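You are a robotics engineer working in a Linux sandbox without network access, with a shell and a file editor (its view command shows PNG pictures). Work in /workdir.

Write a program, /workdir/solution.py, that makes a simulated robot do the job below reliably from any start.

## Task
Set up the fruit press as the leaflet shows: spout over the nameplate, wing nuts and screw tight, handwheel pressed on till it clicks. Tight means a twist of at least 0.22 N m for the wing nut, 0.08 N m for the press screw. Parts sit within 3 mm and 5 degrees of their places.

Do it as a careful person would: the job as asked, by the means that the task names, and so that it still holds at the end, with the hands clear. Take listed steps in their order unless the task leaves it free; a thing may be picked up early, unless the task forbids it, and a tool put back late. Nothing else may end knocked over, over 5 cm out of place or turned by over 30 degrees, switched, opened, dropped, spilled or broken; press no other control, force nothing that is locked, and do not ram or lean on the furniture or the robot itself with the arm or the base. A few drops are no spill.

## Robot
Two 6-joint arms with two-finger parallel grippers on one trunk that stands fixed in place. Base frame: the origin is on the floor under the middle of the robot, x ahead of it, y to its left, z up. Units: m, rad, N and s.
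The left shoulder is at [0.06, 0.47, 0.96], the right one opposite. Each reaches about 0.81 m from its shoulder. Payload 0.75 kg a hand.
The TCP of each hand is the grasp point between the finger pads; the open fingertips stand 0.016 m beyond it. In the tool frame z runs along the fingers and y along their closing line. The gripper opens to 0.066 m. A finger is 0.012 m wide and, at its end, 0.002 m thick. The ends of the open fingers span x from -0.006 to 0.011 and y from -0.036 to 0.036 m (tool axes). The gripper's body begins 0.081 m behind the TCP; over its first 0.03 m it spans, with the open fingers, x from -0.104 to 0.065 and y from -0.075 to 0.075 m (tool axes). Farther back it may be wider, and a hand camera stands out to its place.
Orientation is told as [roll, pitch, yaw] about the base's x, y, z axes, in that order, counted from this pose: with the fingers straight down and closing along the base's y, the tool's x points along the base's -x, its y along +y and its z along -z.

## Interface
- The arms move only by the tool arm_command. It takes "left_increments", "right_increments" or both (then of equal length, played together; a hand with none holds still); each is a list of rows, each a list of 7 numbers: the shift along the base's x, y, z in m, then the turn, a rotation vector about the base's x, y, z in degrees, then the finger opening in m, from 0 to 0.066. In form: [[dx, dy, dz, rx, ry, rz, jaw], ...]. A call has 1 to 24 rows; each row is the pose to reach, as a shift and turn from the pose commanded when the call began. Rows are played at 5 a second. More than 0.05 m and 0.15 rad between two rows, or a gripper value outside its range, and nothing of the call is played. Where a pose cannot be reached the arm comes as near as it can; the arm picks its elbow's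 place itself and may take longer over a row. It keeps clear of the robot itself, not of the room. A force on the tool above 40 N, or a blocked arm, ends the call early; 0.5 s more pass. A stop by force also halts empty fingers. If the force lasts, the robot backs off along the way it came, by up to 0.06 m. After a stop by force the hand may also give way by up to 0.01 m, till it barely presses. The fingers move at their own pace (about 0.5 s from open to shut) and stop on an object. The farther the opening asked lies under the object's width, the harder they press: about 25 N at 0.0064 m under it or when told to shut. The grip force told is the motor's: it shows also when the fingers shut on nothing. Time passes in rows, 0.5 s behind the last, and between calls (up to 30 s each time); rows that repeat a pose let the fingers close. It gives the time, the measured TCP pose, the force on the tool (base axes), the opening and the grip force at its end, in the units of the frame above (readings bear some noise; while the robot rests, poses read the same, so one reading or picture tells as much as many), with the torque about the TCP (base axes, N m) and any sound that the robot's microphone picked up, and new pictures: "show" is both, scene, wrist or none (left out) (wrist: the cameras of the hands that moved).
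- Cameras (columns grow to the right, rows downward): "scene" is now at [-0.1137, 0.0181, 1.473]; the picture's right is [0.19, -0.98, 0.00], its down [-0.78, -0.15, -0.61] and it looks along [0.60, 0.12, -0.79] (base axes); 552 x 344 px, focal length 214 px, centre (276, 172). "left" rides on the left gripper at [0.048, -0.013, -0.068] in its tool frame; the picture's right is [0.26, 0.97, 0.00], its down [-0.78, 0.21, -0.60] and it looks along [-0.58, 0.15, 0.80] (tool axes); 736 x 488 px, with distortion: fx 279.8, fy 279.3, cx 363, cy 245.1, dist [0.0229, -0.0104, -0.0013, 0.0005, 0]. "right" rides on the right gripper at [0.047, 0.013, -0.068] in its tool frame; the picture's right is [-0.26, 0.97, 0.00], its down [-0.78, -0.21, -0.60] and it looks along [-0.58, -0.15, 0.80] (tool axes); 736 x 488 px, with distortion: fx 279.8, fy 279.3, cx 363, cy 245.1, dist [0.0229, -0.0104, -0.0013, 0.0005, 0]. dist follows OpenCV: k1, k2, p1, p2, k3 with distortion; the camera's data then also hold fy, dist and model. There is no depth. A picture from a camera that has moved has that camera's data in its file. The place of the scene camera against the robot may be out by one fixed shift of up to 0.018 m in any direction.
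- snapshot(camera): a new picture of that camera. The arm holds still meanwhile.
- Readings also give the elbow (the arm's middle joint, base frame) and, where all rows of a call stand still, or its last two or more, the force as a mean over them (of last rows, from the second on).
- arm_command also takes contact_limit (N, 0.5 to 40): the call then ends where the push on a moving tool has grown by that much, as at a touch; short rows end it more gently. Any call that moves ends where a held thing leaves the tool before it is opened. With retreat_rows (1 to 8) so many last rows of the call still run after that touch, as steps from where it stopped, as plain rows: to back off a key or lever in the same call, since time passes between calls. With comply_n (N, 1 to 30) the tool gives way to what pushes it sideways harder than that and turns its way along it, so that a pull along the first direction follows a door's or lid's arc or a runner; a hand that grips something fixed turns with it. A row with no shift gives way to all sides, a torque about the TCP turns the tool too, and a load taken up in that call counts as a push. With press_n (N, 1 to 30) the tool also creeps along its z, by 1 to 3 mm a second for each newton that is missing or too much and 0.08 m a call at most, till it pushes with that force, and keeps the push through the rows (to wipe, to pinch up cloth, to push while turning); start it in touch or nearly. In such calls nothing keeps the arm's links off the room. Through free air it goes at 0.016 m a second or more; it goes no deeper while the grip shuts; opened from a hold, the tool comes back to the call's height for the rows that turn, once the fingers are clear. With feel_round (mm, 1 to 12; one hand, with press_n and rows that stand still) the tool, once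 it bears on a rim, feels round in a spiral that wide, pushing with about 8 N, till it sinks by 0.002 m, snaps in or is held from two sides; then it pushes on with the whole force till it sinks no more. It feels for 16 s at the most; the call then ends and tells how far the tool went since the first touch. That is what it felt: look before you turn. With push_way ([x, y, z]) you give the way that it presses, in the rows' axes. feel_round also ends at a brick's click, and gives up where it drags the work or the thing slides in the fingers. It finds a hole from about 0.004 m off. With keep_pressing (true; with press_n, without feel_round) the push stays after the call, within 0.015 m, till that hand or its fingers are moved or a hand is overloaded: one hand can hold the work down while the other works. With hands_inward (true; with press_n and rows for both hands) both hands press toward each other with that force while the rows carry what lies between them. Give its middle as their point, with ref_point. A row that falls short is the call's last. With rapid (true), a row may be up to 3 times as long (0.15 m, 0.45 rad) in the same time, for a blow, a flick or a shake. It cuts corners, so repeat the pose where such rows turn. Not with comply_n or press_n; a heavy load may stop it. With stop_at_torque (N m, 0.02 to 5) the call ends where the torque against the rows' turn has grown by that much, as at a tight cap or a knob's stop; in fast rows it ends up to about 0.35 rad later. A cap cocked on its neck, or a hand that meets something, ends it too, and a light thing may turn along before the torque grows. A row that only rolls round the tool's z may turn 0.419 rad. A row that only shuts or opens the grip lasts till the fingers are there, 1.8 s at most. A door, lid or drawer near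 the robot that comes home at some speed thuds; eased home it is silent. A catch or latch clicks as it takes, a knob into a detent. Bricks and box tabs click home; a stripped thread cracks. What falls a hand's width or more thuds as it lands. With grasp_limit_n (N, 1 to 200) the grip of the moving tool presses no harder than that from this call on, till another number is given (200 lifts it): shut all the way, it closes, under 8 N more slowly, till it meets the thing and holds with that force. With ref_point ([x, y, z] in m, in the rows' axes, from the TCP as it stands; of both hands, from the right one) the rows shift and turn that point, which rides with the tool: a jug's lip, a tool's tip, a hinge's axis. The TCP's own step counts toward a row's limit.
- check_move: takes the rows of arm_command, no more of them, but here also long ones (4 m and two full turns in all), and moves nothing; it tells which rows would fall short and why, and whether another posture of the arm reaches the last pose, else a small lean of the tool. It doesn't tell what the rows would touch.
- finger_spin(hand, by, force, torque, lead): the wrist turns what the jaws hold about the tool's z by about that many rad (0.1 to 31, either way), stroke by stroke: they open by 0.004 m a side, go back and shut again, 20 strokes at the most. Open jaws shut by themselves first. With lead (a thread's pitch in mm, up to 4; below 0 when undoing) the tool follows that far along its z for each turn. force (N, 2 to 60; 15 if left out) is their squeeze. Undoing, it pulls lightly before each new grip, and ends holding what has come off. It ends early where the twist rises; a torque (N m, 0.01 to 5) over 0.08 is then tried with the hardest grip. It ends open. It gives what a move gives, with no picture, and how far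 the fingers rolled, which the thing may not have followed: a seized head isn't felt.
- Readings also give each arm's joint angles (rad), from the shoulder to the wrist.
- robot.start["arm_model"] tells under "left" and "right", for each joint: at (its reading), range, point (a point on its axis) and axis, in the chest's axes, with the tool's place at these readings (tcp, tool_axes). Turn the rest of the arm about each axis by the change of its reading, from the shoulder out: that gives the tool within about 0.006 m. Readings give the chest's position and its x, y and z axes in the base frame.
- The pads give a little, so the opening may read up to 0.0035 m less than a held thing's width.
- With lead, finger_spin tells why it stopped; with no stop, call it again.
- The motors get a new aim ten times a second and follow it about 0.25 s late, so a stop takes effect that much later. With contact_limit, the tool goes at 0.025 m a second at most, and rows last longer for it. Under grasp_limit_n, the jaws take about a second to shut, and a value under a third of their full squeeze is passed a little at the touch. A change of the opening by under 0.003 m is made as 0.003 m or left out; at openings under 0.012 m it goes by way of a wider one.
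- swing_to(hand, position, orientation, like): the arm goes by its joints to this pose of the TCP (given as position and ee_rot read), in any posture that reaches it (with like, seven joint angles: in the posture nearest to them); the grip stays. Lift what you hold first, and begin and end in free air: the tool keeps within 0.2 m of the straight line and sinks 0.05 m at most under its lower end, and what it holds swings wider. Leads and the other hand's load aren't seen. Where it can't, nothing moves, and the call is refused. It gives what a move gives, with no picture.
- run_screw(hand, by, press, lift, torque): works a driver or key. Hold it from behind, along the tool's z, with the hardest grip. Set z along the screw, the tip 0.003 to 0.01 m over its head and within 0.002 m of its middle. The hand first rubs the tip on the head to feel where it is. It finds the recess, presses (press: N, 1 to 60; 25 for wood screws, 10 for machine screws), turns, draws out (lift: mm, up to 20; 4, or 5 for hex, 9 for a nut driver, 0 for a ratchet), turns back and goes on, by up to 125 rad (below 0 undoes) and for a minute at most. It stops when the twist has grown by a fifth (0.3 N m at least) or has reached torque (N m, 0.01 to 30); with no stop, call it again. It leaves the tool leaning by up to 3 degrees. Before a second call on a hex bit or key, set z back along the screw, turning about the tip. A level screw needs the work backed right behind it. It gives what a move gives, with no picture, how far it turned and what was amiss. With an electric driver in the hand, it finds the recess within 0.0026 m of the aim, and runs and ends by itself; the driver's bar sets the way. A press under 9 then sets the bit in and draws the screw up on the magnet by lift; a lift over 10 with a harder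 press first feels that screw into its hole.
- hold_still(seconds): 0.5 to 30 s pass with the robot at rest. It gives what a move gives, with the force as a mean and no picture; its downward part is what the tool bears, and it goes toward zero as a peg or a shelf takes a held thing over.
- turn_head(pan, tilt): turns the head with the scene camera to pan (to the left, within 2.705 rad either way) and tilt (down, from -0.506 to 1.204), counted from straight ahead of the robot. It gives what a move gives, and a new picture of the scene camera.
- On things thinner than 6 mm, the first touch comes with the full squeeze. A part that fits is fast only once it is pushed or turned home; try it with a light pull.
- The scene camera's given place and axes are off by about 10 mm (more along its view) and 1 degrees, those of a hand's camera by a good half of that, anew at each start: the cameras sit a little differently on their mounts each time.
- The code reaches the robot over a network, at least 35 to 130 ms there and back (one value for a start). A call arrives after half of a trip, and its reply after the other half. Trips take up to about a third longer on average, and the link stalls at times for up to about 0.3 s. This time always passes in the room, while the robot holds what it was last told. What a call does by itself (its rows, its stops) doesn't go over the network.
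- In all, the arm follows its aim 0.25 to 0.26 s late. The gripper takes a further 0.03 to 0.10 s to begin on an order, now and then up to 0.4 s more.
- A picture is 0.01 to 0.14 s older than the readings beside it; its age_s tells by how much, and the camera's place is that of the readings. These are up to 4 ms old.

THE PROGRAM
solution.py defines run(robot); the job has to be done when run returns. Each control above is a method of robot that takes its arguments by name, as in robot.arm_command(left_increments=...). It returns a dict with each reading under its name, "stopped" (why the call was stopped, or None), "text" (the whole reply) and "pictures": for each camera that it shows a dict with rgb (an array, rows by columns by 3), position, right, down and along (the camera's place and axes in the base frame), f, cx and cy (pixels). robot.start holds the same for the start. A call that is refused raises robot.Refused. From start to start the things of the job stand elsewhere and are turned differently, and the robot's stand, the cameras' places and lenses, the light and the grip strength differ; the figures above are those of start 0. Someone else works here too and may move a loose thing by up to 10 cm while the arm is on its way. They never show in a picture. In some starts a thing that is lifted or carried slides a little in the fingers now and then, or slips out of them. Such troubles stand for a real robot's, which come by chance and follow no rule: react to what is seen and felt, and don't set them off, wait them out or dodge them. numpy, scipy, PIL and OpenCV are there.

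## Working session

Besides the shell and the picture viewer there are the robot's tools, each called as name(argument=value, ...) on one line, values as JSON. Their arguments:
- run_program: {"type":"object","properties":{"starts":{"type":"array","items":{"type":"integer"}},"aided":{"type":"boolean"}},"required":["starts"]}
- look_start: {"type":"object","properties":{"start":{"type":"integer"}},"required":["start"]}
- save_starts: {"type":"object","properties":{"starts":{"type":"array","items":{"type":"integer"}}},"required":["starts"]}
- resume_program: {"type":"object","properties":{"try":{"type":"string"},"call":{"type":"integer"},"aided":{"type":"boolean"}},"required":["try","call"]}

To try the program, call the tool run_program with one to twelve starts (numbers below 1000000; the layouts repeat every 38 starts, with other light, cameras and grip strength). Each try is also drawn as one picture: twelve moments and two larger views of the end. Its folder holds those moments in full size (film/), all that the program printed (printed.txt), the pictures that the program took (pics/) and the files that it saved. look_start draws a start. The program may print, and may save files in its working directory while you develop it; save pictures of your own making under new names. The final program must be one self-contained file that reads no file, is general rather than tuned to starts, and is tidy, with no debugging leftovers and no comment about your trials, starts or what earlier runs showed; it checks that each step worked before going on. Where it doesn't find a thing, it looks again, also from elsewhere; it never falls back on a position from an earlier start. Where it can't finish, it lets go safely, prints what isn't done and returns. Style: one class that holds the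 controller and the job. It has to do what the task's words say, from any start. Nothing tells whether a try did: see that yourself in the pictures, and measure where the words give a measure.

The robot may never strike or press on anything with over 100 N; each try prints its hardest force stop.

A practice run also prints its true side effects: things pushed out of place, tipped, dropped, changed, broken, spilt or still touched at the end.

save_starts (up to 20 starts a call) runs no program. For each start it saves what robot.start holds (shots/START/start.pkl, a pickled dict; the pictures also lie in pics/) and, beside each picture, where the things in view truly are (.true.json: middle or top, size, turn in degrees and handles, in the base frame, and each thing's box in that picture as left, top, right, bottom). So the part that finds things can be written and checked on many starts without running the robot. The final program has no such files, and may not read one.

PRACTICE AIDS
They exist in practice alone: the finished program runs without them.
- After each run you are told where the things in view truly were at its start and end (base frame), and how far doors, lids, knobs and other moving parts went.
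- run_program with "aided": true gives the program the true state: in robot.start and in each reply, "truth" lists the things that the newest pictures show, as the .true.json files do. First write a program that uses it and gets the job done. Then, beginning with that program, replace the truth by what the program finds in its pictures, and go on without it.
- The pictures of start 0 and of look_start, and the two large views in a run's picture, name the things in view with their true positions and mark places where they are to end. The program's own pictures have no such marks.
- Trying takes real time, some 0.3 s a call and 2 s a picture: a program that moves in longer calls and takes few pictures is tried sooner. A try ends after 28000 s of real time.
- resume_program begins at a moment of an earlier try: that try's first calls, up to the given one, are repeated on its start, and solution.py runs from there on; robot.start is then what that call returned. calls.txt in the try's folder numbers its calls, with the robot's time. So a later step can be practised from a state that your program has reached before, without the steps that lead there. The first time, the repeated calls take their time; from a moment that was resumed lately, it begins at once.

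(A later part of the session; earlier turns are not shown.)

```bash
cd /workdir; awk '/MARK nameplatef/{f=1} /MARK panp/{print; f=0} f' runs/054_start397/dev.txt | grep -v -E "settle|search" | cut -c1-170
```

```text
151 MARK nameplatef 288.0 []
151 PLAN pan left last 0.06 lean 0.0 drawback 0.0 1.5 s
154 sight left pan 0.79 127 3.3 True [1.2 1.9 0.2]
156 sight left pan 0.77 69 0.3 True [ 0.4 -0.1  0. ]
161 descend 3 [ 0.7  0.7 -0.3  0.1 -0.2  0.1] [0.4 0.5 1. ]
164 hold pan 0.81 36 [-5.8  1.1 -5.4  4.4  0.8 -7.6] w 0.0027
166 hold pan 0.74 38 [-3.5 -0.6 -2.4  1.2  1.7 -1.8] w 0.0029
172 descend 6 [-0.9 -0.2 -0.2  0.1  0.1 -0.3] [ 4.7  4.5 -1.6]
173 hold pan 0.58 44 [-5.1 -0.2 -1.2  0.2  3.7 -2.2] w 0.0041
173 sight left base 0.0 15 0.0 False [0. 0. 0.]
173 TROUBLE put on the pan the press is not where it was
177 hold pan 0.77 36 [ 2.5 -1.   2.2 -2.3 -1.2 -1.6] w 0.0036
179 hold pan 0.86 33 [ 6.   1.5  1.2 -0.  -3.3  3.1] w 0.0027
182 descend 3 [-10.2  -2.6  -1.1  -0.2   1.    0.3] [-2.5 -0.1 -1.7]
185 descend 3 [-0.9 -0.7 13.9 -0.1 -0.1  0.2] [-7.5 -0.8 11.1]
189 sight left pan 0.84 113 0.7 True [ 0.7 -0.6  0.2]
191 sight left base 0.88 341 5.2 True [-14.6  -1.3   0.9]
191 PLAN pan left last 0.07 lean 0.0 drawback 0.0 2.0 s
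193 sight left pan 0.67 245 0.7 True [ 0.2 -0.4  0.1]
195 sight left pan 0.69 194 0.6 True [-0.2 -0.1 -0.1]
199 descend 3 [-1.5  0.1 -1.5  0.   0.3 -0. ] [-3.4  0.3  0.1]
203 hold pan 0.7 83 [ 3.7 -2.4 -0.9 -1.  -0.4 -3.1] w 0.0035
205 hold pan 0.14 60 [0. 0. 0. 0. 0. 0.] w 0.0027
205 TROUBLE put on the pan the pan is not held as it should be
209 hold pan 0.17 79 [0. 0. 0. 0. 0. 0.] w 0.0027
211 hold pan 0.15 85 [0. 0. 0. 0. 0. 0.] w 0.0027
215 descend 4 [-0.4  0.5  0.2 -0.1 -0.   0. ] [-2.9  1.4  2.4]
217 descend 2 [ 0.3  0.3 19.2  0.2 -0.1 -0.1] [-2.5  1.4 12. ]
221 sight left pan 0.78 177 1.3 True [-1.8  0.3 -0. ]
223 sight left base 0.93 350 2.0 True [-3.8  0.5  0.1]
223 PLAN pan left last 0.11 lean 0.0 drawback 0.0 1.8 s
225 sight left pan 0.89 121 0.3 True [0.1 0.4 0. ]
227 sight left pan 0.91 73 0.4 True [0.1 0.2 0.1]
232 descend 2 [-0.3 -0.2  0.8  0.1 -0.2  0.2] [-0.1 -0.4  1.3]
235 hold pan 0.87 35 [-1.7 -1.1 -0.3 -0.   0.6 -1.4] w 0.0039
237 hold pan 0.82 34 [-3.6 -0.6 -2.9  1.5  1.7 -2.2] w 0.0041
240 descend 3 [ 4.   3.1 -0.3 -0.  -0.4 -0.1] [8.4 0.7 0.7]
241 hold pan 0.7 34 [-5.8 -1.9 -1.3 -0.9  3.6 -2.3] w 0.0035
242 descend 1 [-0.4  1.  -0.4  0.8  0.3 -0.9] [ 8.  -1.7 -3.1]
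251 descend 3 [ 0.2 -2.1  9.8 -0.5 -0.   0.5] [2.9 2.9 6.6]
252 hold pan 0.61 33 [ 4.5  4.1  4.1  1.  -1.1 -1.2] w 0.0029
253 STOP ['the left tool went since the first touch: [-0.0002, -0.0011, -0.0063]', 'stopped in row 2 (left hand): it sank and bears again, or is held from two sides; the 
254 hold pan 0.68 32 [-3.7 -4.6  2.1 -4.2  2.9 -2.4] w 0.0027
254 sight left base 0.52 17 2.8 False [0. 0. 0.]
256 descend 2 [ 2.8 -1.3  5.1 -0.2 -0.6 -1.7] [0.8 0.7 7.1]
257 hold pan 0.64 32 [-3.1 -1.5 -0.9 -0.2  1.7 -1.8] w 0.0032
259 hold pan 0.59 34 [-3.2 -1.5 -1.  -0.3  2.  -1.9] w 0.0036
260 descend 1 [ 0.7 -1.7  2.3  0.1  0.2 -0.9] [2.3 2.9 9.8]
261 hold pan 0.58 34 [-2.  -2.2  1.9 -1.9  0.7 -2. ] w 0.0041
263 hold pan 0.55 45 [-0.9 -0.3 -1.5 -1.1  2.5  0.7] w 0.0041
263 TROUBLE put on the pan the pan does not go into its place
267 hold pan 0.69 36 [ 9.3  5.4  4.9  0.7 -5.   3.6] w 0.0027
269 hold pan 0.74 31 [ 0.4 -0.1 -0.   1.5 -2.9 -0.6] w 0.0027
273 descend 4 [ 0.8  1.3  0.6  0.  -0.2 -0.1] [ 0.5 -0.2 -0.2]
276 descend 3 [ 1.3 -0.2 17.1  0.1 -0.5  0.2] [-3.2  0.1  7.8]
280 sight left pan 0.9 115 1.2 True [ 1.1 -0.5  0.1]
282 sight left base 0.92 350 2.8 True [-6.5 -0.1  0.2]
282 PLAN pan left last 0.51 lean 0.0 drawback 0.0 1.6 s
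284 sight left pan 0.6 165 1.0 True [ 0.1 -1.1 -0.4]
286 sight left pan 0.53 112 0.4 True [-0.2 -0.2 -0.1]
291 descend 3 [ 0.2  0.3  0.5  0.1 -0.   0.1] [0.  0.4 1.5]
294 hold pan 0.81 38 [-0.2  0.  -0.1 -0.3  0.8 -0.1] w 0.0038
296 hold pan 0.69 36 [ 6.6  2.3 -3.3 -0.9 -3.3 -3.8] w 0.0043
296 sight left base 1.0 20 0.4 True [-0.4 -0.2  0.3]
297 descend 1 [ 6.9  6.6 -2.3  0.4  0.3 -1.5] [-1.9  7.7 -1.3]
298 hold pan 0.68 40 [ 4.9  1.3 -3.  -1.4 -2.2 -2.8] w 0.0048
298 sight left base 1.0 21 0.4 True [-0.2 -0.   0.1]
299 descend 1 [ 6.6  6.2 -1.   0.8  0.3 -1.1] [-0.8  9.1 -1.4]
311 descend 6 [-0.2 -1.1  0.6 -0.2 -0.   0.1] [ 3.8 -1.7  1.6]
311 descend 0 [-0.2 -1.1 -2.4 -0.2 -0.   0.1] [ 3.8 -1.7  1.6]
316 descend 5 [-0.2 -0.9  1.2 -0.2 -0.   0. ] [ 4.8 -3.1  6.4]
317 hold pan 0.55 41 [ 7.5  2.2 -0.6 -1.1  0.4 -5.3] w 0.006
330 sight left base 0.89 81 0.5 True [-0.2 -0.3 -0.3]
330 SPOUT -96.00000000000001
330 sight left pan 0.94 131 2.7 True [ 1.4 -2.9  4.6]
330 SEATED pan [   3.1    1.4    2.     2.2    3.3 -107.1] 3.387568643620321
333 sight left base 0.8 307 0.4 True [-0.2  0.  -0.2]
333 sight left pan 0.91 246 3.0 True [ 0.6 -0.6  4.2]
333 SEATED pan [   3.9    1.6    6.1    4.2    3.4 -107.1] 4.620636943236339
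333 TROUBLE put on the pan the pan does not sit in its place
339 sight left base 0.85 296 0.5 True [-0.1  0.1  0.3]
340 sight left base 0.85 296 0.2 True [ 0.  -0.   0.1]
340 sight left pan 0.88 248 1.7 True [ 0.2  0.1 -0.1]
340 SEATED pan [   4.     2.     6.     4.3    3.5 -107.1] 4.768881101695476
342 sight left base 0.75 301 1.1 True [-0.1 -0.6 -0.6]
342 sight left pan 0.82 219 0.9 True [0.  0.  0.1]
342 SEATED pan [   4.     2.     5.9    4.4    3.6 -107.1] 4.8522928512858865
342 PLAN pan right [ 0.57 -0.31] 2.05 lean 0.0 drawback 0.0 2.8 s
345 sight right pan 0.97 123 1.3 True [-1.1  0.3 -0.2]
347 sight right pan 0.95 120 1.0 True [0.1 0.  0.2]
351 descend 3 [-0.5 -0.3 -1.2 -0.2  0.2 -0. ] [ 0.1 -1.8  1.4]
354 hold pan 0.9 34 [ 0.1  0.1  1.  -0.7  0.6 -0.3] w 0.0027
357 hold pan 0.84 36 [-0.2 -0.1  0.6 -0.6  0.2  0.1] w 0.0027
361 descend 4 [-1.2  1.5 -1.5  0.2  0.3 -0.1] [-1.  -0.4 -0.9]
366 descend 5 [ 0.4  0.2 10.3 -0.  -0.2 -0.1] [-2.8 -0.9  6.7]
370 sight right pan 0.97 107 1.8 True [-0.7 -0.1 -1.6]
370 PLAN pan right last 0.3 lean 0.0 drawback 0.0 1.5 s
372 sight right pan 0.95 247 1.5 True [ 0.1  0.6 -1.1]
374 sight right pan 0.98 197 0.5 True [ 0.1  0.  -0.2]
378 descend 3 [-0.3 -0.2 -0.5  0.1 -0.1 -0.3] [-2.7 -1.1  0. ]
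381 hold pan 0.92 96 [-0.5 -0.2 -0.7 -0.4 -0.2  0. ] w 0.0038
384 hold pan 0.92 95 [ 0.1  0.1 -0.3 -0.1 -0.1 -0.1] w 0.0038
384 sight right base 0.79 26 0.7 True [0.  0.8 0.3]
387 descend 3 [-0.  -0.6 -0.4 -0.   0.1  0.2] [-1.9 -1.6 -0.7]
388 hold pan 0.91 95 [ 0.1  0.   0.  -0.  -0.   0. ] w 0.0038
388 sight right base 0.98 19 0.4 True [ 0.1 -0.1  0.1]
390 descend 2 [-0.4  1.   0.8  0.4  0.1 -0.1] [-0.5 -0.3  0. ]
400 descend 4 [-0.2  0.1 -0.1 -0.1 -0.1  0. ] [-1.2 -0.8  0.4]
400 descend 0 [-0.2  0.1 -3.1 -0.1 -0.1  0. ] [-1.2 -0.8  0.4]
402 descend 2 [-0.2  0.8  1.8  0.1  0.1  0.1] [ 0.5 -0.1  7.6]
403 hold pan 0.89 95 [-0.   0.1  0.3  0.2  0.2  0.1] w 0.0036
410 sight right base 0.93 52 1.2 True [-0.1  0.   1.1]
410 sight right pan 0.96 182 0.6 True [ 0.2  0.8 -0.8]
410 SEATED pan [-0.3  0.1 -0.5  0.1  0.2  0.2] 0.13935571526628698
412 sight right base 0.84 294 0.8 True [ 0.7  0.4 -0. ]
412 sight right pan 0.92 263 1.1 True [-0.1  0.   0.4]
412 SEATED pan [-0.2  0.  -0.2  0.   0.1  0.2] 0.09491139198646217
412 MARK panp 675.4 [([0.2, -0.8, 0.0], 0.782, 0)]
```

```bash
cd /workdir; awk '/MARK platep/{f=1} f' runs/054_start397/dev.txt | grep -v -E "settle|sight .* (base|pan|basket|plate|beam|wheel|nut.|screw|holder|bag) " | cut -c1-260
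```

```text
529 MARK platep 825.8 [([0.8, -0.6, -5.0], 0.839, 0)]
529 PLAN block left last 0.02 lean 0.0 drawback 0.0 0.8 s
531 sight left block 0.97 106 0.9 True [ 0.1  0.7 -0.6]
533 sight left block 0.99 106 0.8 True [ 0.2  0.3 -0.4]
538 descend 4 [ 0.9 -0.3 -0.5  0.  -0.2  0. ] [-0.7 -0.6  0.8]
541 hold block 0.98 106 [-0.5  0.1  0.4  0.2 -0.2 -0. ] w 0.0486
542 STOP ['stopped in row 5 (left hand): the held thing left the tool; the commanded pose is now the measured one']
542 TROUBLE put on the block the arm was stopped on its way
550 search left block 1.98 [0.428 0.379 0.766] (False, np.float64(180.0))
552 sight left block 0.99 71 1.1 True [ 0.9  1.2 -0.1]
554 sight left block 0.97 72 0.4 True [-0.1  0.2  0.2]
561 descend 4 [ 0.5 -0.1  0.3 -0.  -0.1 -0.1] [-0.7  0.4  0.5]
564 hold block 1.0 70 [-0.1  0.3  0.6  0.9  0.7 -0. ] w 0.0489
567 hold block 0.95 70 [ 0.1 -0.   0.1  0.1 -0.3  0. ] w 0.0489
572 descend 5 [ 0.1  0.2 -0.3 -0.  -0.1 -0.1] [ 0.1 -0.5  1.6]
575 descend 3 [ 0.4 -0.3  0.3 -0.2 -0.1 -0.1] [-3.1  1.9  0.5]
580 search left block 1.32 [0.456 0.427 0.765] (False, np.float64(90.0))
582 search left block 1.29 [0.455 0.404 0.765] (False, np.float64(90.0))
584 search left block 1.08 [0.455 0.427 0.764] (False, np.float64(90.0))
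586 search left block 1.3 [0.456 0.404 0.765] (False, np.float64(90.0))
588 search left block 1.26 [0.456 0.404 0.764] (False, np.float64(90.0))
590 search left block 1.11 [0.456 0.427 0.765] (False, np.float64(90.0))
592 search left block 1.35 [0.456 0.403 0.764] (False, np.float64(90.0))
594 search left block 1.42 [0.454 0.403 0.764] (False, np.float64(90.0))
596 search left block 1.16 [ 0.212 -0.015  0.765] (False, np.float64(90.0))
598 search left block 1.4 [0.455 0.427 0.765] (False, np.float64(90.0))
600 search left block 1.19 [0.455 0.428 0.765] (False, np.float64(90.0))
602 search left block 1.34 [0.455 0.427 0.765] (False, np.float64(90.0))
605 search right block 0.0  0.0
607 search right block 1.04 [ 0.692 -0.053  0.765] (False, np.float64(90.0))
609 search right block 0.79 [ 0.185 -0.205  0.765] (False, np.float64(90.0))
611 search right block 1.26 [ 0.266 -0.599  0.765] (False, np.float64(90.0))
613 search right block 0.69 [ 0.341 -0.595  0.765] (False, np.float64(90.0))
615 search right block 0.7 [ 0.355 -0.592  0.765] (False, np.float64(90.0))
617 search right block 1.14 [ 0.23  -0.618  0.765] (False, np.float64(90.0))
619 search right block 0.89 [ 0.27  -0.637  0.765] (False, np.float64(90.0))
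621 search right block 1.24 [ 0.281 -0.592  0.765] (False, np.float64(90.0))
624 search right block 0.61 [ 0.231 -0.067  0.765] (False, np.float64(90.0))
626 search right block 0.64 [0.293 0.514 0.744] (True, np.float64(11.0))
628 search right block 0.0  0.0
631 search left block 1.42 [0.456 0.427 0.765] (False, np.float64(90.0))
633 sight left block 0.49 95 0.8 True [0.3 0.7 0.6]
635 sight left block 0.46 95 0.4 True [ 0.1 -0.1  0.3]
640 descend 4 [-0.4 -0.8  0.3  0.   0.1  0.2] [-0.9  1.1  1.4]
643 hold block 0.62 98 [ 0.7 -0.3  1.  -2.9 -1.6  0. ] w 0.0489
645 hold block 0.69 95 [-0.1 -0.6 -0.  -0.1 -0.2 -0.1] w 0.0489
648 descend 3 [-0.8  1.1  0.3  0.1  0.1  0. ] [-3.1  0.4  0.7]
652 descend 4 [-1.  -1.6  0.1 -0.2  0.1 -0.5] [-1.8 -0.3  0.6]
657 search left block 2.17 [0.572 0.374 0.766] (False, np.float64(180.0))
659 sight left block 0.6 85 0.9 True [ 0.7 -0.1  0.7]
661 sight left block 0.62 110 1.6 True [0.4 0.6 0.2]
666 descend 4 [ 0.2  0.6  0.3  0.1 -0.1  0.2] [-2.3  1.8  2.8]
669 hold block 0.85 54 [-0.1 -0.5  0.1  0.7  0.1 -0. ] w 0.0484
672 hold block 0.9 55 [-0.   0.5 -0.3  0.5 -0.4 -0. ] w 0.0484
675 descend 3 [ 0.1  0.6  0.3  0.3  0.2 -0.1] [-3.9  1.7  1.3]
679 descend 4 [ 0.2  0.  -0.6 -0.  -0.1 -0. ] [ 0.  -0.4  0.9]
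684 search left block 1.02 [0.341 0.307 0.765] (False, np.float64(90.0))
686 search left block 1.22 [0.367 0.307 0.765] (False, np.float64(90.0))
688 search left block 1.05 [0.342 0.308 0.765] (False, np.float64(90.0))
690 search left block 0.92 [0.341 0.306 0.765] (False, np.float64(90.0))
692 search left block 1.25 [0.368 0.306 0.765] (False, np.float64(90.0))
694 search left block 1.07 [0.341 0.308 0.765] (False, np.float64(90.0))
696 search left block 1.15 [0.341 0.306 0.765] (False, np.float64(90.0))
698 search left block 0.96 [ 0.694 -0.028  0.765] (False, np.float64(90.0))
700 search left block 1.12 [0.342 0.307 0.765] (False, np.float64(90.0))
702 search left block 1.02 [0.341 0.307 0.765] (False, np.float64(90.0))
704 search left block 0.99 [0.341 0.309 0.765] (False, np.float64(90.0))
706 search left block 0.69 [0.673 0.188 0.74 ] (False, np.float64(0.0))
709 search right block 1.09 [0.695 0.037 0.765] (False, np.float64(90.0))
711 search right block 1.23 [ 0.694 -0.086  0.765] (False, np.float64(90.0))
713 search right block 0.79 [ 0.212 -0.346  0.765] (False, np.float64(90.0))
715 search right block 1.19 [ 0.27  -0.598  0.765] (False, np.float64(90.0))
717 search right block 0.48 [ 0.472 -0.597  0.765] (False, np.float64(90.0))
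719 search right block 0.7 [ 0.371 -0.597  0.765] (False, np.float64(90.0))
721 search right block 0.86 [0.723 0.096 0.765] (False, np.float64(90.0))
723 search right block 0.85 [ 0.691 -0.015  0.764] (False, np.float64(90.0))
726 search left block 0.87 [0.712 0.051 0.74 ] (False, np.float64(0.0))
728 search left block 0.96 [ 0.712 -0.173  0.765] (False, np.float64(90.0))
732 search right block 1.18 [ 0.708 -0.059  0.765] (False, np.float64(90.0))
734 search right block 0.82 [0.71  0.053 0.764] (False, np.float64(90.0))
734 TROUBLE put on the block not found: block
743 search left block 0.97 [0.342 0.307 0.765] (False, np.float64(90.0))
745 search left block 1.26 [0.368 0.307 0.765] (False, np.float64(90.0))
747 search left block 1.06 [0.342 0.308 0.765] (False, np.float64(90.0))
749 search left block 0.94 [0.342 0.307 0.765] (False, np.float64(90.0))
751 search left block 1.29 [0.368 0.306 0.765] (False, np.float64(90.0))
753 search left block 1.07 [0.342 0.308 0.765] (False, np.float64(90.0))
755 search left block 1.03 [0.343 0.307 0.765] (False, np.float64(90.0))
757 search left block 0.98 [0.342 0.307 0.765] (False, np.float64(90.0))
759 search left block 1.17 [0.342 0.307 0.765] (False, np.float64(90.0))
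761 search left block 1.06 [0.341 0.308 0.765] (False, np.float64(90.0))
763 search left block 1.05 [0.342 0.307 0.765] (False, np.float64(90.0))
765 search left block 0.0  0.0
768 search right block 1.07 [ 0.7   -0.056  0.765] (False, np.float64(90.0))
770 search right block 1.34 [ 0.697 -0.057  0.765] (False, np.float64(90.0))
772 search right block 1.28 [ 0.213 -0.163  0.765] (False, np.float64(90.0))
774 search right block 0.91 [ 0.151 -0.541  0.765] (False, np.float64(90.0))
776 search right block 0.51 [ 0.329 -0.603  0.765] (False, np.float64(90.0))
778 search right block 0.47 [ 0.506 -0.599  0.765] (False, np.float64(90.0))
780 search right block 0.49 [ 0.235 -0.176  0.765] (False, np.float64(90.0))
782 search right block 0.43 [ 0.19  -0.042  0.74 ] (False, np.float64(0.0))
784 search right block 0.71 [0.234 0.228 0.738] (True, np.float64(10.0))
786 search right block 0.48 [ 0.234 -0.597  0.765] (False, np.float64(90.0))
787 STOP ["right hand out of reach, approached as far as the arm can: row 2 (row 2: the arm would meet the robot's body; "]
787 TROUBLE put on the block the arm was stopped on its way
796 search left block 0.97 [0.693 0.186 0.765] (False, np.float64(90.0))
798 search left block 1.25 [0.367 0.307 0.765] (False, np.float64(90.0))
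800 search left block 1.05 [0.342 0.308 0.765] (False, np.float64(90.0))
803 search right block 0.52 [ 0.23  -0.207  0.765] (False, np.float64(90.0))
805 search right block 0.45 [ 0.19  -0.044  0.74 ] (False, np.float64(0.0))
807 search right block 0.81 [0.234 0.228 0.738] (True, np.float64(9.0))
810 search left block 0.89 [0.691 0.053 0.765] (False, np.float64(90.0))
812 search left block 0.77 [ 0.792 -0.051  0.764] (False, np.float64(90.0))
814 search left block 0.92 [ 0.688 -0.091  0.765] (False, np.float64(90.0))
817 search right block 0.54 [ 0.26  -0.597  0.765] (False, np.float64(90.0))
818 STOP ["right hand out of reach, approached as far as the arm can: row 2 (row 2: the arm would meet the robot's body; "]
818 TROUBLE put on the block the arm was stopped on its way
827 search left block 0.95 [0.341 0.307 0.765] (False, np.float64(90.0))
829 search left block 1.25 [0.367 0.306 0.765] (False, np.float64(90.0))
831 search left block 1.03 [0.343 0.308 0.765] (False, np.float64(90.0))
834 search right block 0.61 [0.267 0.125 0.876] (True, np.float64(11.0))
836 search right block 0.42 [ 0.19  -0.042  0.74 ] (False, np.float64(0.0))
838 search right block 0.73 [0.233 0.229 0.739] (True, np.float64(11.0))
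841 search left block 0.97 [0.692 0.187 0.765] (False, np.float64(90.0))
843 search left block 0.75 [ 0.787 -0.049  0.763] (False, np.float64(90.0))
845 search left block 0.93 [ 0.689 -0.084  0.765] (False, np.float64(90.0))
848 search right block 0.51 [ 0.261 -0.596  0.765] (False, np.float64(90.0))
849 STOP ["right hand out of reach, approached as far as the arm can: row 2 (row 2: the arm would meet the robot's body; "]
849 TROUBLE put on the block the arm was stopped on its way
858 search left block 1.06 [0.692 0.185 0.764] (False, np.float64(90.0))
860 search left block 1.27 [0.368 0.306 0.765] (False, np.float64(90.0))
862 search left block 0.96 [0.343 0.307 0.765] (False, np.float64(90.0))
865 search right block 0.53 [ 0.23  -0.212  0.765] (False, np.float64(90.0))
867 search right block 0.43 [ 0.19  -0.027  0.765] (False, np.float64(90.0))
869 search right block 0.82 [0.233 0.228 0.739] (True, np.float64(10.0))
872 search left block 1.16 [0.692 0.187 0.765] (False, np.float64(90.0))
874 search left block 0.83 [ 0.793 -0.049  0.765] (False, np.float64(90.0))
876 search left block 0.97 [ 0.688 -0.09   0.765] (False, np.float64(90.0))
879 search right block 0.49 [ 0.265 -0.596  0.765] (False, np.float64(90.0))
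880 STOP ["right hand out of reach, approached as far as the arm can: row 2 (row 2: the arm would meet the robot's body; "]
880 TROUBLE put on the block the arm was stopped on its way
881 MARK withdraww 1566.5 []
```

```bash
cd /workdir; ls; wc -l src/*; cat dev/stub.py; cat solution.py | head -40
```

```text
data
dev
pics
runs
shots
solution.py
src
start0
   283 src/a_geom.py
    26 src/b_grip.py
   197 src/b_parts.py
   195 src/c_cam.py
    38 src/d_const.py
   417 src/e_ctl.py
   333 src/e_find.py
   274 src/f_skill.py
   205 src/f_tow.py
   315 src/g_job.py
  2283 total
import sys; sys.path.insert(0,'/workdir/dev')
from core import *
def run(robot):
    Dev(Logger(robot)).work()
import sys; sys.path.insert(0,'/workdir/dev')
from core import *
class Short(Dev):
    def steps(s):
        for title,action in super().steps():
            yield title,action
            if title.endswith('block') and title.startswith('put'): return
def run(robot):
    Short(Logger(robot)).work()
```

```bash
cd /workdir; cat src/e_find.py
```

```text
    # ------------------------------------------------------------ finding things

    def tinted(self, hand, view, name):
        """Spots over the table where the picture has the tint of a part, the likeliest first."""
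        spec, back = PARTS[name], inverse(self.tool(hand) @ self.seat(hand))
        spots = np.dstack([*SEARCH_GRID, np.full(SEARCH_GRID[0].shape, TABLE + 0.6 * min(spec.height, 0.05))])
        seen = apply(back, spots)
        pixels, shown = project(view, seen), in_sight(view, seen) & (np.linalg.norm(seen, axis=2) < 0.55)
        colours = sample(cv2.GaussianBlur(view.rgb, (0, 0), 1.2), pixels)
        table = colours[::5, ::5][shown[::5, ::5] & self.unhidden(hand, view, None, seen[::5, ::5], 0.005)]
        table = table[table.mean(1) > 0.5 * view.rgb.mean()]
        if len(table) < 20:
            return []
        view.table = commonest(table)
        r, g, b = np.moveaxis(colours / view.table, 2, 0)
        total = r + g + b + 0.1
        tints = np.dstack([np.log(total / 3), (r - g) / total, (g - b) / total])
        like = shown * np.exp(-0.5 * (((tints - spec.tint) / (0.4, 0.025 + 0.15 * spec.tint[1], 0.03)) ** 2).sum(2))
        if name == "screw":
            busy = cv2.GaussianBlur(np.linalg.norm(view.grain, axis=2), (0, 0), 5)
            like *= 2 * sample(busy - np.linalg.norm(cv2.GaussianBlur(view.grain, (0, 0), 5), axis=2), pixels)
        else:
            like *= 1 - np.exp(-0.5 * ((tints / (0.25, 0.012, 0.012)) ** 2).sum(2))
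        like = cv2.GaussianBlur(like, (0, 0), max(0.45 * np.sqrt(spec.area), 0.5 * spec.radius) / SEARCH_STEP)
        peaks = (like == cv2.dilate(like, np.ones((7, 7)))) & (like > 0.04)
        spots = spots[peaks][np.argsort(-like[peaks])]
        return spots[self.unhidden(hand, view, name, apply(back, spots), 0.004 * (name != "base") - 0.001)]

    def guesses(self, hand, view, name, spots, rest):
        """Poses in this rest on the table, near these spots, in which a part matches the picture; the best first."""
        spec, camera, found = PARTS[name], self.tool(hand) @ self.seat(hand), []
        fingers, view = self.screens(hand, name)[:1], blurred(view, name, 0.6)
        period = max(spec.period, 0.01) if abs(rest[2, 2]) > 0.99 else 2 * PI
        for spot in spots:
            slide = int((0.012 + 0.35 * spec.radius) * view.focal[0] / np.linalg.norm(spot - camera[:3, 3]))
            tried = [best_shift(view, spec.shape, inverse(camera) @ at(*spot[:2], TABLE, yaw) @ rest, slide, fingers)
                     for yaw in np.arange(0, period, min(0.012 / spec.radius, 0.3))]
            for pose, match in sorted(tried, key=lambda option: -option[1])[:2]:
                flat = camera @ pose @ inverse(rest)
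                ray = flat[:3, 3] - camera[:3, 3]
                found.append((match, at(*camera[:3, 3] + ray * (TABLE - camera[2, 3]) / ray[2], yaw_of(flat)) @ rest))
        return [pose for match, pose in sorted(found, key=lambda option: -option[0])]

    def relief(self, corner, count):
        """The heights of the table and of the known things, on a square grid from this corner."""
        heights = np.full((count, count), TABLE, np.float32)
        solids = [apply(pose, corners) for name, pose in self.where.items() for corners in PARTS[name].shape.solids]
        for corners in sorted(solids, key=lambda corners: corners[:, 2].max()):
            hull = cv2.convexHull(((corners[:, 1::-1] - corner[::-1]) / PERCH_STEP).round().astype(np.int32))
            cv2.fillConvexPoly(heights, hull, float(corners[:, 2].max()))
        return cv2.erode(heights, np.ones((2, 2)))

    def perches(self, name):
        """Where a lost part may have come to rest on or against the known things: for each attitude, the places
        at which it lies about as low as it can."""
        spec, count, margin = PARTS[name], 90, 36
        corner = self.lost[name][:2] - PERCH_STEP * (count / 2 + margin)
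        heights, cloud = self.relief(corner, count + 2 * margin), spec.shape.cloud[::len(spec.shape.cloud) // 300 + 1]
        attitudes = [lean @ at(z=-spec.height / 2, yaw=yaw) @ spec.rest
                     for lean in LEANS for yaw in np.arange(0, max(spec.period, 0.01), PI / 8)]
        levels = np.zeros((len(attitudes), count, count), np.float32)
        for level, attitude in zip(levels, attitudes):
            points = apply(attitude, cloud)
            for (i, j), z in zip((points[:, :2] / PERCH_STEP).round().astype(int) + margin, points[:, 2].tolist()):
                np.maximum(level, heights[i:i + count, j:j + count] - z, out=level)
        resting = (levels < levels.min(0) + 0.003) & (levels.min(0) > TABLE + spec.height / 2 + 0.002)
        return [(attitude, np.c_[corner + PERCH_STEP * (np.argwhere(cells) + margin), level[cells]])
                for attitude, level, cells in zip(attitudes, levels, resting) if cells.any()]

    def perched_guesses(self, hand, view, name):
        """The perches, seen from above, at which a lost part matches the picture best."""
        spec, camera, found, poses = PARTS[name], self.tool(hand) @ self.seat(hand), [], []
        grain = blurred(view, name, 1.4).grain
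        for attitude, places in self.perches(name):
            toward = camera[:3, 3] - places
            facing = toward @ (attitude @ inverse(spec.rest))[:3, 2] > 0.35 * np.linalg.norm(toward, axis=1)
            places = places[facing & in_sight(view, apply(inverse(camera), places))]
            sectors = (np.arctan2(*(camera[:2, 3] - places[:, :2]).T) // 0.6).astype(int)
            for some in (places[sectors == sector] for sector in set(sectors)):
                eye = apply(inverse(at(*some.mean(0)) @ attitude), camera[:3, 3])
                edges = contour(spec.pattern, eye)
                edges = edges[np.isfinite(edges[:, 0])][::len(edges) // 250 + 1]
                edges = edges[~hidden(spec.pattern, edges[:, :3], eye, -0.0002)]
                a, b = (project(view, apply(inverse(camera), some[:, None] + apply(attitude, edges[:, :3] + way * edges[:, 3:])))
                        for way in (0, MM))
                across = 2 * np.arctan2((b - a)[..., 0], (a - b)[..., 1])
                match = (sample(grain, a, cv2.BORDER_CONSTANT) * np.dstack([np.cos(across), np.sin(across)])).sum(2).mean(1)
                found.append((match.max(), at(*some[match.argmax()]) @ attitude))
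        for _, pose in sorted(found, key=lambda option: -option[0]):
            if len(poses) < 8 and all(np.linalg.norm(between(pose, other)[:3]) > 0.01 for other in poses):
                poses.append(pose)
        return poses

    def lay_flat(self, name, pose, doubt):
        """Takes a part to lie on the table, about in this pose."""
        rest = nearest_rest(name, pose)
        pose = pose @ inverse(rest)
        turn = min(15 * doubt, 0.25 if PARTS[name].period or abs(rest[2, 2]) < 0.99 else 0.075)
        self.note(name, at(*pose[:2, 3], TABLE, yaw_of(pose)) @ rest, [doubt, doubt, 0.0004, 0.003, 0.003, turn], rest)

    def glint(self, hand, view, pose):
        """How far the screw at this pose in the camera shows light and shade, with plain table all round it."""
        angle = np.arange(40) * PI / 20
        around = apply(pose @ inverse(LYING), np.c_[0.052 * np.cos(angle), 0.034 * np.sin(angle), 0 * angle])
        shown, pixels = self.unhidden(hand, view, "screw", around, 0.004), project(view, around)[None]
        colour = np.log((sample(cv2.GaussianBlur(view.rgb, (0, 0), 2), pixels)[0] + 1) / view.table)
        calm = sample(cv2.GaussianBlur(view.slope, (0, 0), 2), pixels)[0] < 1.5 + 2 * np.percentile(view.slope, 25)
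        plain = shown & calm & (np.abs(colour.mean(1)) < 0.4) & (np.ptp(colour, axis=1) < 0.12)
        body = np.mgrid[0:0.001, -0.004:0.0041:0.002, 0:0.064:0.002].reshape(3, -1).T
        dark, light = np.percentile(sample(view.tones, project(view, apply(pose, body))[None])[0, :, 0], [5, 95])
        return min(1, plain.sum() / max(0.7 * shown.sum(), 6)) * min(1, (light - dark) / (0.55 * view.table.mean()))

    def bore_shows(self, view, pose):
        """Whether the underside of a part at this pose in the camera shows the dark hole in its middle."""
        angle = np.arange(12) * PI / 6
        points = np.array([np.c_[radius * np.cos(angle), radius * np.sin(angle), 0 * angle] for radius in (0.002, 0.0085)])
        middle, around = np.median(sample(view.tones, project(view, apply(pose, points)))[..., 0], 1)
        return middle < 0.7 * around

    def best_find(self, hand, view, name, poses, aslant=False):
        """The best fit of a part near these poses on the table, or near these poses on top of something."""
        spec, best, before = PARTS[name], Record(quality=0.0), (dict(self.where), self.spread.copy())
        for pose in poses:
            if aslant:
                self.note(name, pose, STRAY)
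            else:
                self.lay_flat(name, pose, 0.005)
            fit = self.match(hand, view, name, aslant or not self.calibrated[hand])
            shown = 0.45 if name == "base" else 0.7 if aslant else 0.8
            fit.aslant, fit.quality = aslant, (fit.score + fit.likeness) * min(1, fit.share / shown) * (1 if fit.whole else 0.6)
            if aslant and fit.count:
                _, _, pixels, normals = visible_edges(view, spec.pattern, fit.pose, self.screens(hand, name)[:1])
                from_above = unit((spec.rest @ inverse(fit.pose))[:3, 3])[2] > 0.4 and len(pixels) > 0
                fit.quality *= from_above and min(1, agreement(blurred(view, name, 1.4), pixels[None], normals)[0] / 0.3)
                fit.quality *= 0.9 if spec.rough > 1 else 1.0
            elif name == "screw":
                fit.quality *= self.glint(hand, view, fit.pose)
            if pose[2, 2] < -0.99 and name not in NUTS:
                fit.quality *= 1.2 if self.bore_shows(view, fit.pose) else 0.5
            best = max(best, fit, key=lambda option: option.quality)
        self.where, self.spread = before
        return best

    def mistaken(self, hand, view, find):
        """Whether a known part shows where this one seems to be; one that does not show there counts as lost."""
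        under = ["base"] + self.fitted if find.aslant else []
        for other, pose in list(self.where.items()):
            if other not in under + [find.name] and np.linalg.norm(pose[:3, 3] - find.spot) < 0.018:
                if PARTS[other].rough <= PARTS[find.name].rough and self.match(hand, view, other).score > 0.6:
                    return True
                if other != "base":
                    self.lose(other, find.spot)
        return False

    def search(self, hand, view, name, centre=UP, radius=np.inf):
        """Looks for a part on the table, or within a radius; for a lost one also on top of other things.  A doubtful
        find is kept as a hint, and counts once a close look from elsewhere bears it out."""
        spec, camera = PARTS[name], self.tool(hand) @ self.seat(hand)
        hints = [hint for hint in self.hints if hint.name == name and hint.quality > 0.85 * spec.sure]
        spots = [spot for spot in self.tinted(hand, view, name) if np.hypot(*(spot - centre)[:2]) < radius]
        poses = self.guesses(hand, view, name, spots[:3 if spec.radius > 0.06 else 6], spec.rest)
        fallen = [self.guesses(hand, view, name, spots[:3], rest)[:3] for rest in spec.falls if name in self.lost]
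        best = self.best_find(hand, view, name, sum(fallen, poses[:5]))
        if name in self.lost and best.quality < 0.9 * spec.sure:
            perched = [hint.pose for hint in hints if hint.aslant][-2:] + self.perched_guesses(hand, view, name)
            best = max(best, self.best_find(hand, view, name, perched, True), key=lambda option: option.quality)
        self.log('search', hand, name, round(best.quality, 2), (camera @ best.pose)[:3, 3].round(3) if best.quality else '', best.quality and (best.aslant, np.degrees(tilt_of(camera @ best.pose)).round()))
        if best.quality < spec.sure * (0.7 if best.quality and best.aslant else 0.35):
            return False
        find = Record(name=name, quality=best.quality, aslant=best.aslant, pose=camera @ best.pose,
                      spot=(camera @ best.pose)[:3, 3], eye=camera[:3, 3])
        borne_out = np.linalg.norm(best.pose[:3, 3]) < 0.35 and any(
            np.linalg.norm(hint.spot - find.spot) < 0.008 and np.linalg.norm(hint.eye - find.eye) > 0.04 for hint in hints)
        if best.quality < spec.sure * (0.85 if borne_out else np.inf if best.aslant else 1.0):
            self.hints.append(find)
            return False
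        if self.mistaken(hand, view, find):
            return False
        if best.aslant:
            self.note(name, find.pose, 2 * STRAY)
        else:
            self.lay_flat(name, find.pose, 0.1)
        expected = self.expect(hand, name)
        self.learn(expected, fit_edges(suited(view, name), spec.shape, best.pose, expected.pose, np.linalg.inv(expected.spread),
                                       self.screens(hand, name), [2 * spec.rough]))
        self.lost.pop(name, None)
        self.calibrated[hand] |= name == "base"
        return True

    def missing(self):
        carried = [load.name for load in self.held.values() if load]
        return [name for name in PARTS if name not in self.where and name not in carried]

    def scan(self, hand):
        """Takes a picture, checks the known parts in it and looks for the others.  The base comes first, since it
        calibrates the arm; the bag, whose vague outline fits other round parts too, comes only after those."""
        view = self.picture(hand)
        for name in [name for name in PARTS if name in self.where]:
            if name == "base" or self.calibrated[hand]:
                fit = self.sight(hand, view, name, 0.68)
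                if name == "base" and fit.good and not self.fitted:
                    self.votes += self.nameplate_vote(hand, view, fit)
        for name in self.missing():
            if name == "base" or (self.calibrated[hand] and not (name == "bag" and {"pan", "plate"} & set(self.missing()))):
                self.search(hand, view, name)

    def look_at(self, hand, spot, reach, turn, lean, spin=0.0):
        """Goes where the camera shows a spot from about this side; tells whether it could."""
        for more in (0.0, 0.2, 0.4, 0.6):
            pose = self.viewpoint(hand, spot, reach, self.bearing(hand, spot) + turn, lean + more, spin)
            if leeway(self.angles_for(hand, pose)) > 0 and self.headroom(pose, OPEN) > 0.03:
                points = self.obstacles()
                if min(self.clearance(pose, OPEN, points), forearm_clearance(hand, backward(hand, pose), points)) > 0.025:
                    self.stand_by(hand)
                    self.jaw[hand] = OPEN
                    self.travel(hand, pose)
                    return True
        return False

    def look_for(self, name, spot, reach):
        """Looks at a spot from several sides, till the part is found."""
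        spot = np.array([*spot[:2], max(spot[2], TABLE + 0.01)])
        for turn, lean in ((0.0, 0.15), (0.8, 0.35), (-0.8, 0.35)):
            if name not in self.where and self.look_at(self.nearest(spot), spot, reach, turn, lean):
                self.scan(self.nearest(spot))

    def overview(self, whole):
        """Passes over the table with both hands; unless the whole is asked for, only while something is missing.
        After the first pass it looks from somewhat other places each time."""
        for hand, side in zip(HANDS, (1, -1)):
            for x, y, lean in OVERVIEW:
                if whole or self.missing():
                    dx, dy, turn = self.chance.uniform(-1, 1, 3) * (0.025, 0.05, 0.5) * (not whole or self.surveys > 1)
                    self.stand_by(hand)
                    self.jaw[hand] = OPEN
                    self.travel(hand, pointing((x + dx, side * y + dy, 1.05), -0.26 * side, lean, turn))
                    self.scan(hand)

    def follow_hints(self):
        """Takes a closer look at the doubtful finds of the parts that are still missing; new ones come first."""
        def promise(hint):
            return hint.quality - 0.3 * sum(np.linalg.norm(hint.spot - spot) < 0.03 for spot in self.followed)

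        for name in self.missing():
            seen = []
            for hint in sorted((hint for hint in self.hints if hint.name == name), key=promise, reverse=True):
                among = hint.spot[0] < min([0.3] + [pose[0, 3] for pose in self.where.values()]) + 0.44
                if among and len(seen) < 3 and all(np.linalg.norm(hint.spot - spot) > 0.05 for spot in seen):
                    seen.append(hint.spot)
                    self.look_for(name, hint.spot, 0.24 + PARTS[name].radius)
            self.followed += seen
        self.hints = []

    def lose(self, name, spot):
        self.where.pop(name, None)
        self.lost[name] = np.array([*spot[:2], TABLE])

    def find_missing(self):
        """Finds what has been moved or dropped: first near where it was, then anywhere."""
        for name, spot in list(self.lost.items()):
            self.look_for(name, spot, 0.3)
        self.follow_hints()
        self.overview(False)
        self.follow_hints()
        need(not self.missing(), "not found: " + ", ".join(self.missing()))

    def survey(self):
        """Finds all parts, and with them calibrates both arms; every other time it begins afresh."""
        self.surveys += 1
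        if self.surveys % 2:
            for hand in HANDS:
                if self.where:
                    self.park(hand)
                self.swing(hand, PARKED[hand])
            self.forget()
            self.overview(True)
        self.find_missing()
        rims = np.vstack([apply(pose, PARTS[name].footprint)[:, :2] for name, pose in self.where.items()])
        low, high = rims.min(0) - 0.03, rims.max(0) + 0.03
        front = self.front_edge(low[0] + 0.03) if low[0] > PLATFORM[0] + 0.01 else 0.0
        self.table = np.array([max(front, PLATFORM[0] + 0.01), low[1]]), np.minimum(high, (low[0] + 0.43, 1))

    def front_edge(self, inside):
        """Where the table ends toward the robot, going by its colour from a line that is still on it."""
        hand = HANDS[1]
        self.stand_by(hand)
        self.travel(hand, pointing((0.26, -0.15, 1.05), 0.26))
        view = self.picture(hand)
        x, y = np.mgrid[inside + 0.06:inside - 0.12:-0.003, -0.4:0.1:0.005]
        seen = apply(inverse(self.tool(hand) @ self.seat(hand)), np.dstack([x, y, np.full(x.shape, TABLE)]))
        shown = self.unhidden(hand, view, None, seen, 0.005)
        colours = np.log(sample(cv2.GaussianBlur(view.rgb, (0, 0), 1.2), project(view, seen)) + 1)
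        colours -= np.median(colours[shown & (x > inside)], 0)
        plain = shown & (np.abs(colours.mean(2)) < 0.5) & (np.ptp(colours, axis=2) < 0.12)
        ended = (x[:, 0] < inside) & (plain.sum(1) <= 0.5 * shown.sum(1))
        return x[ended.argmax(), 0] + 0.003 if ended.any() else inside - 0.03

    def nameplate_vote(self, hand, view, fit):
        """Above zero if the base's side in view bears out that the nameplate is toward the base's -y, else below."""
        side = np.sign(inverse(fit.pose)[1, 3])
        x, z = np.meshgrid(np.arange(-0.11, 0.111, 0.001), np.arange(0.008, 0.021, 0.001))
        face = np.dstack([x, np.full(x.shape, side * 0.0794), z])
        pixels, shown = project(view, apply(fit.pose, face)), self.unhidden(hand, view, "base", apply(fit.pose, face[6]), 0.002)
        middle, ends = shown & (np.abs(x[0]) < 0.035), shown & (np.abs(x[0]) > 0.055)
        tall = np.linalg.norm(pixels[0, 110] - pixels[-1, 110])
        squareness = side * unit(inverse(fit.pose)[:3, 3] - face[6, 110])[1]
        if squareness < 0.15 or middle.sum() < 50 or ends.sum() < 20 or tall < 2:
            return 0.0
        tone = sample(view.tones, pixels)[..., 0].mean(0)
        plainness = np.clip((tone[middle].mean() / np.median(tone[ends]) - 0.89) / 0.08, -1, 1)
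        return side * plainness * min(1, squareness / 0.3)

    def face_base(self):
        """Studies the base with both cameras, and turns its frame so that the nameplate is toward its -y."""
        for hand in HANDS:
            base, good = self.where["base"], 0
            middle = apply(base, [0, 0, 0.06])
            across = wrap(yaw_of(base) + PI / 2 - self.bearing(hand, middle), PI)
            face = apply(base, [0, 0.079 * np.sign(np.sin(yaw_of(base) - self.bearing(hand, middle) - across)), 0.02])
            for view in ((face, 0.3, across, 0.3), (middle, 0.25, 0, 0.15), (face, 0.26, across / 2, 0.45),
                         (middle, 0.27, -0.9 * np.sign(across), 0.5), (face, 0.24, across, 0.6), (middle, 0.26, 0, 0.3, 1.5)):
                if (good < 3 or abs(self.votes) < 2) and self.look_at(hand, *view):
                    picture = self.picture(hand)
                    fit = self.sight(hand, picture, "base", 0.68)
                    good += fit.good
                    self.votes += self.nameplate_vote(hand, picture, fit) if fit.good else 0.0
                    self.log('votes', self.votes)
            need(good >= 2, "the base is not seen well")
        need(abs(self.votes) > 0.9, "the nameplate is not found")
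        if self.votes < 0:
            self.restate("base", rot_z(PI))
            self.votes = -self.votes
```

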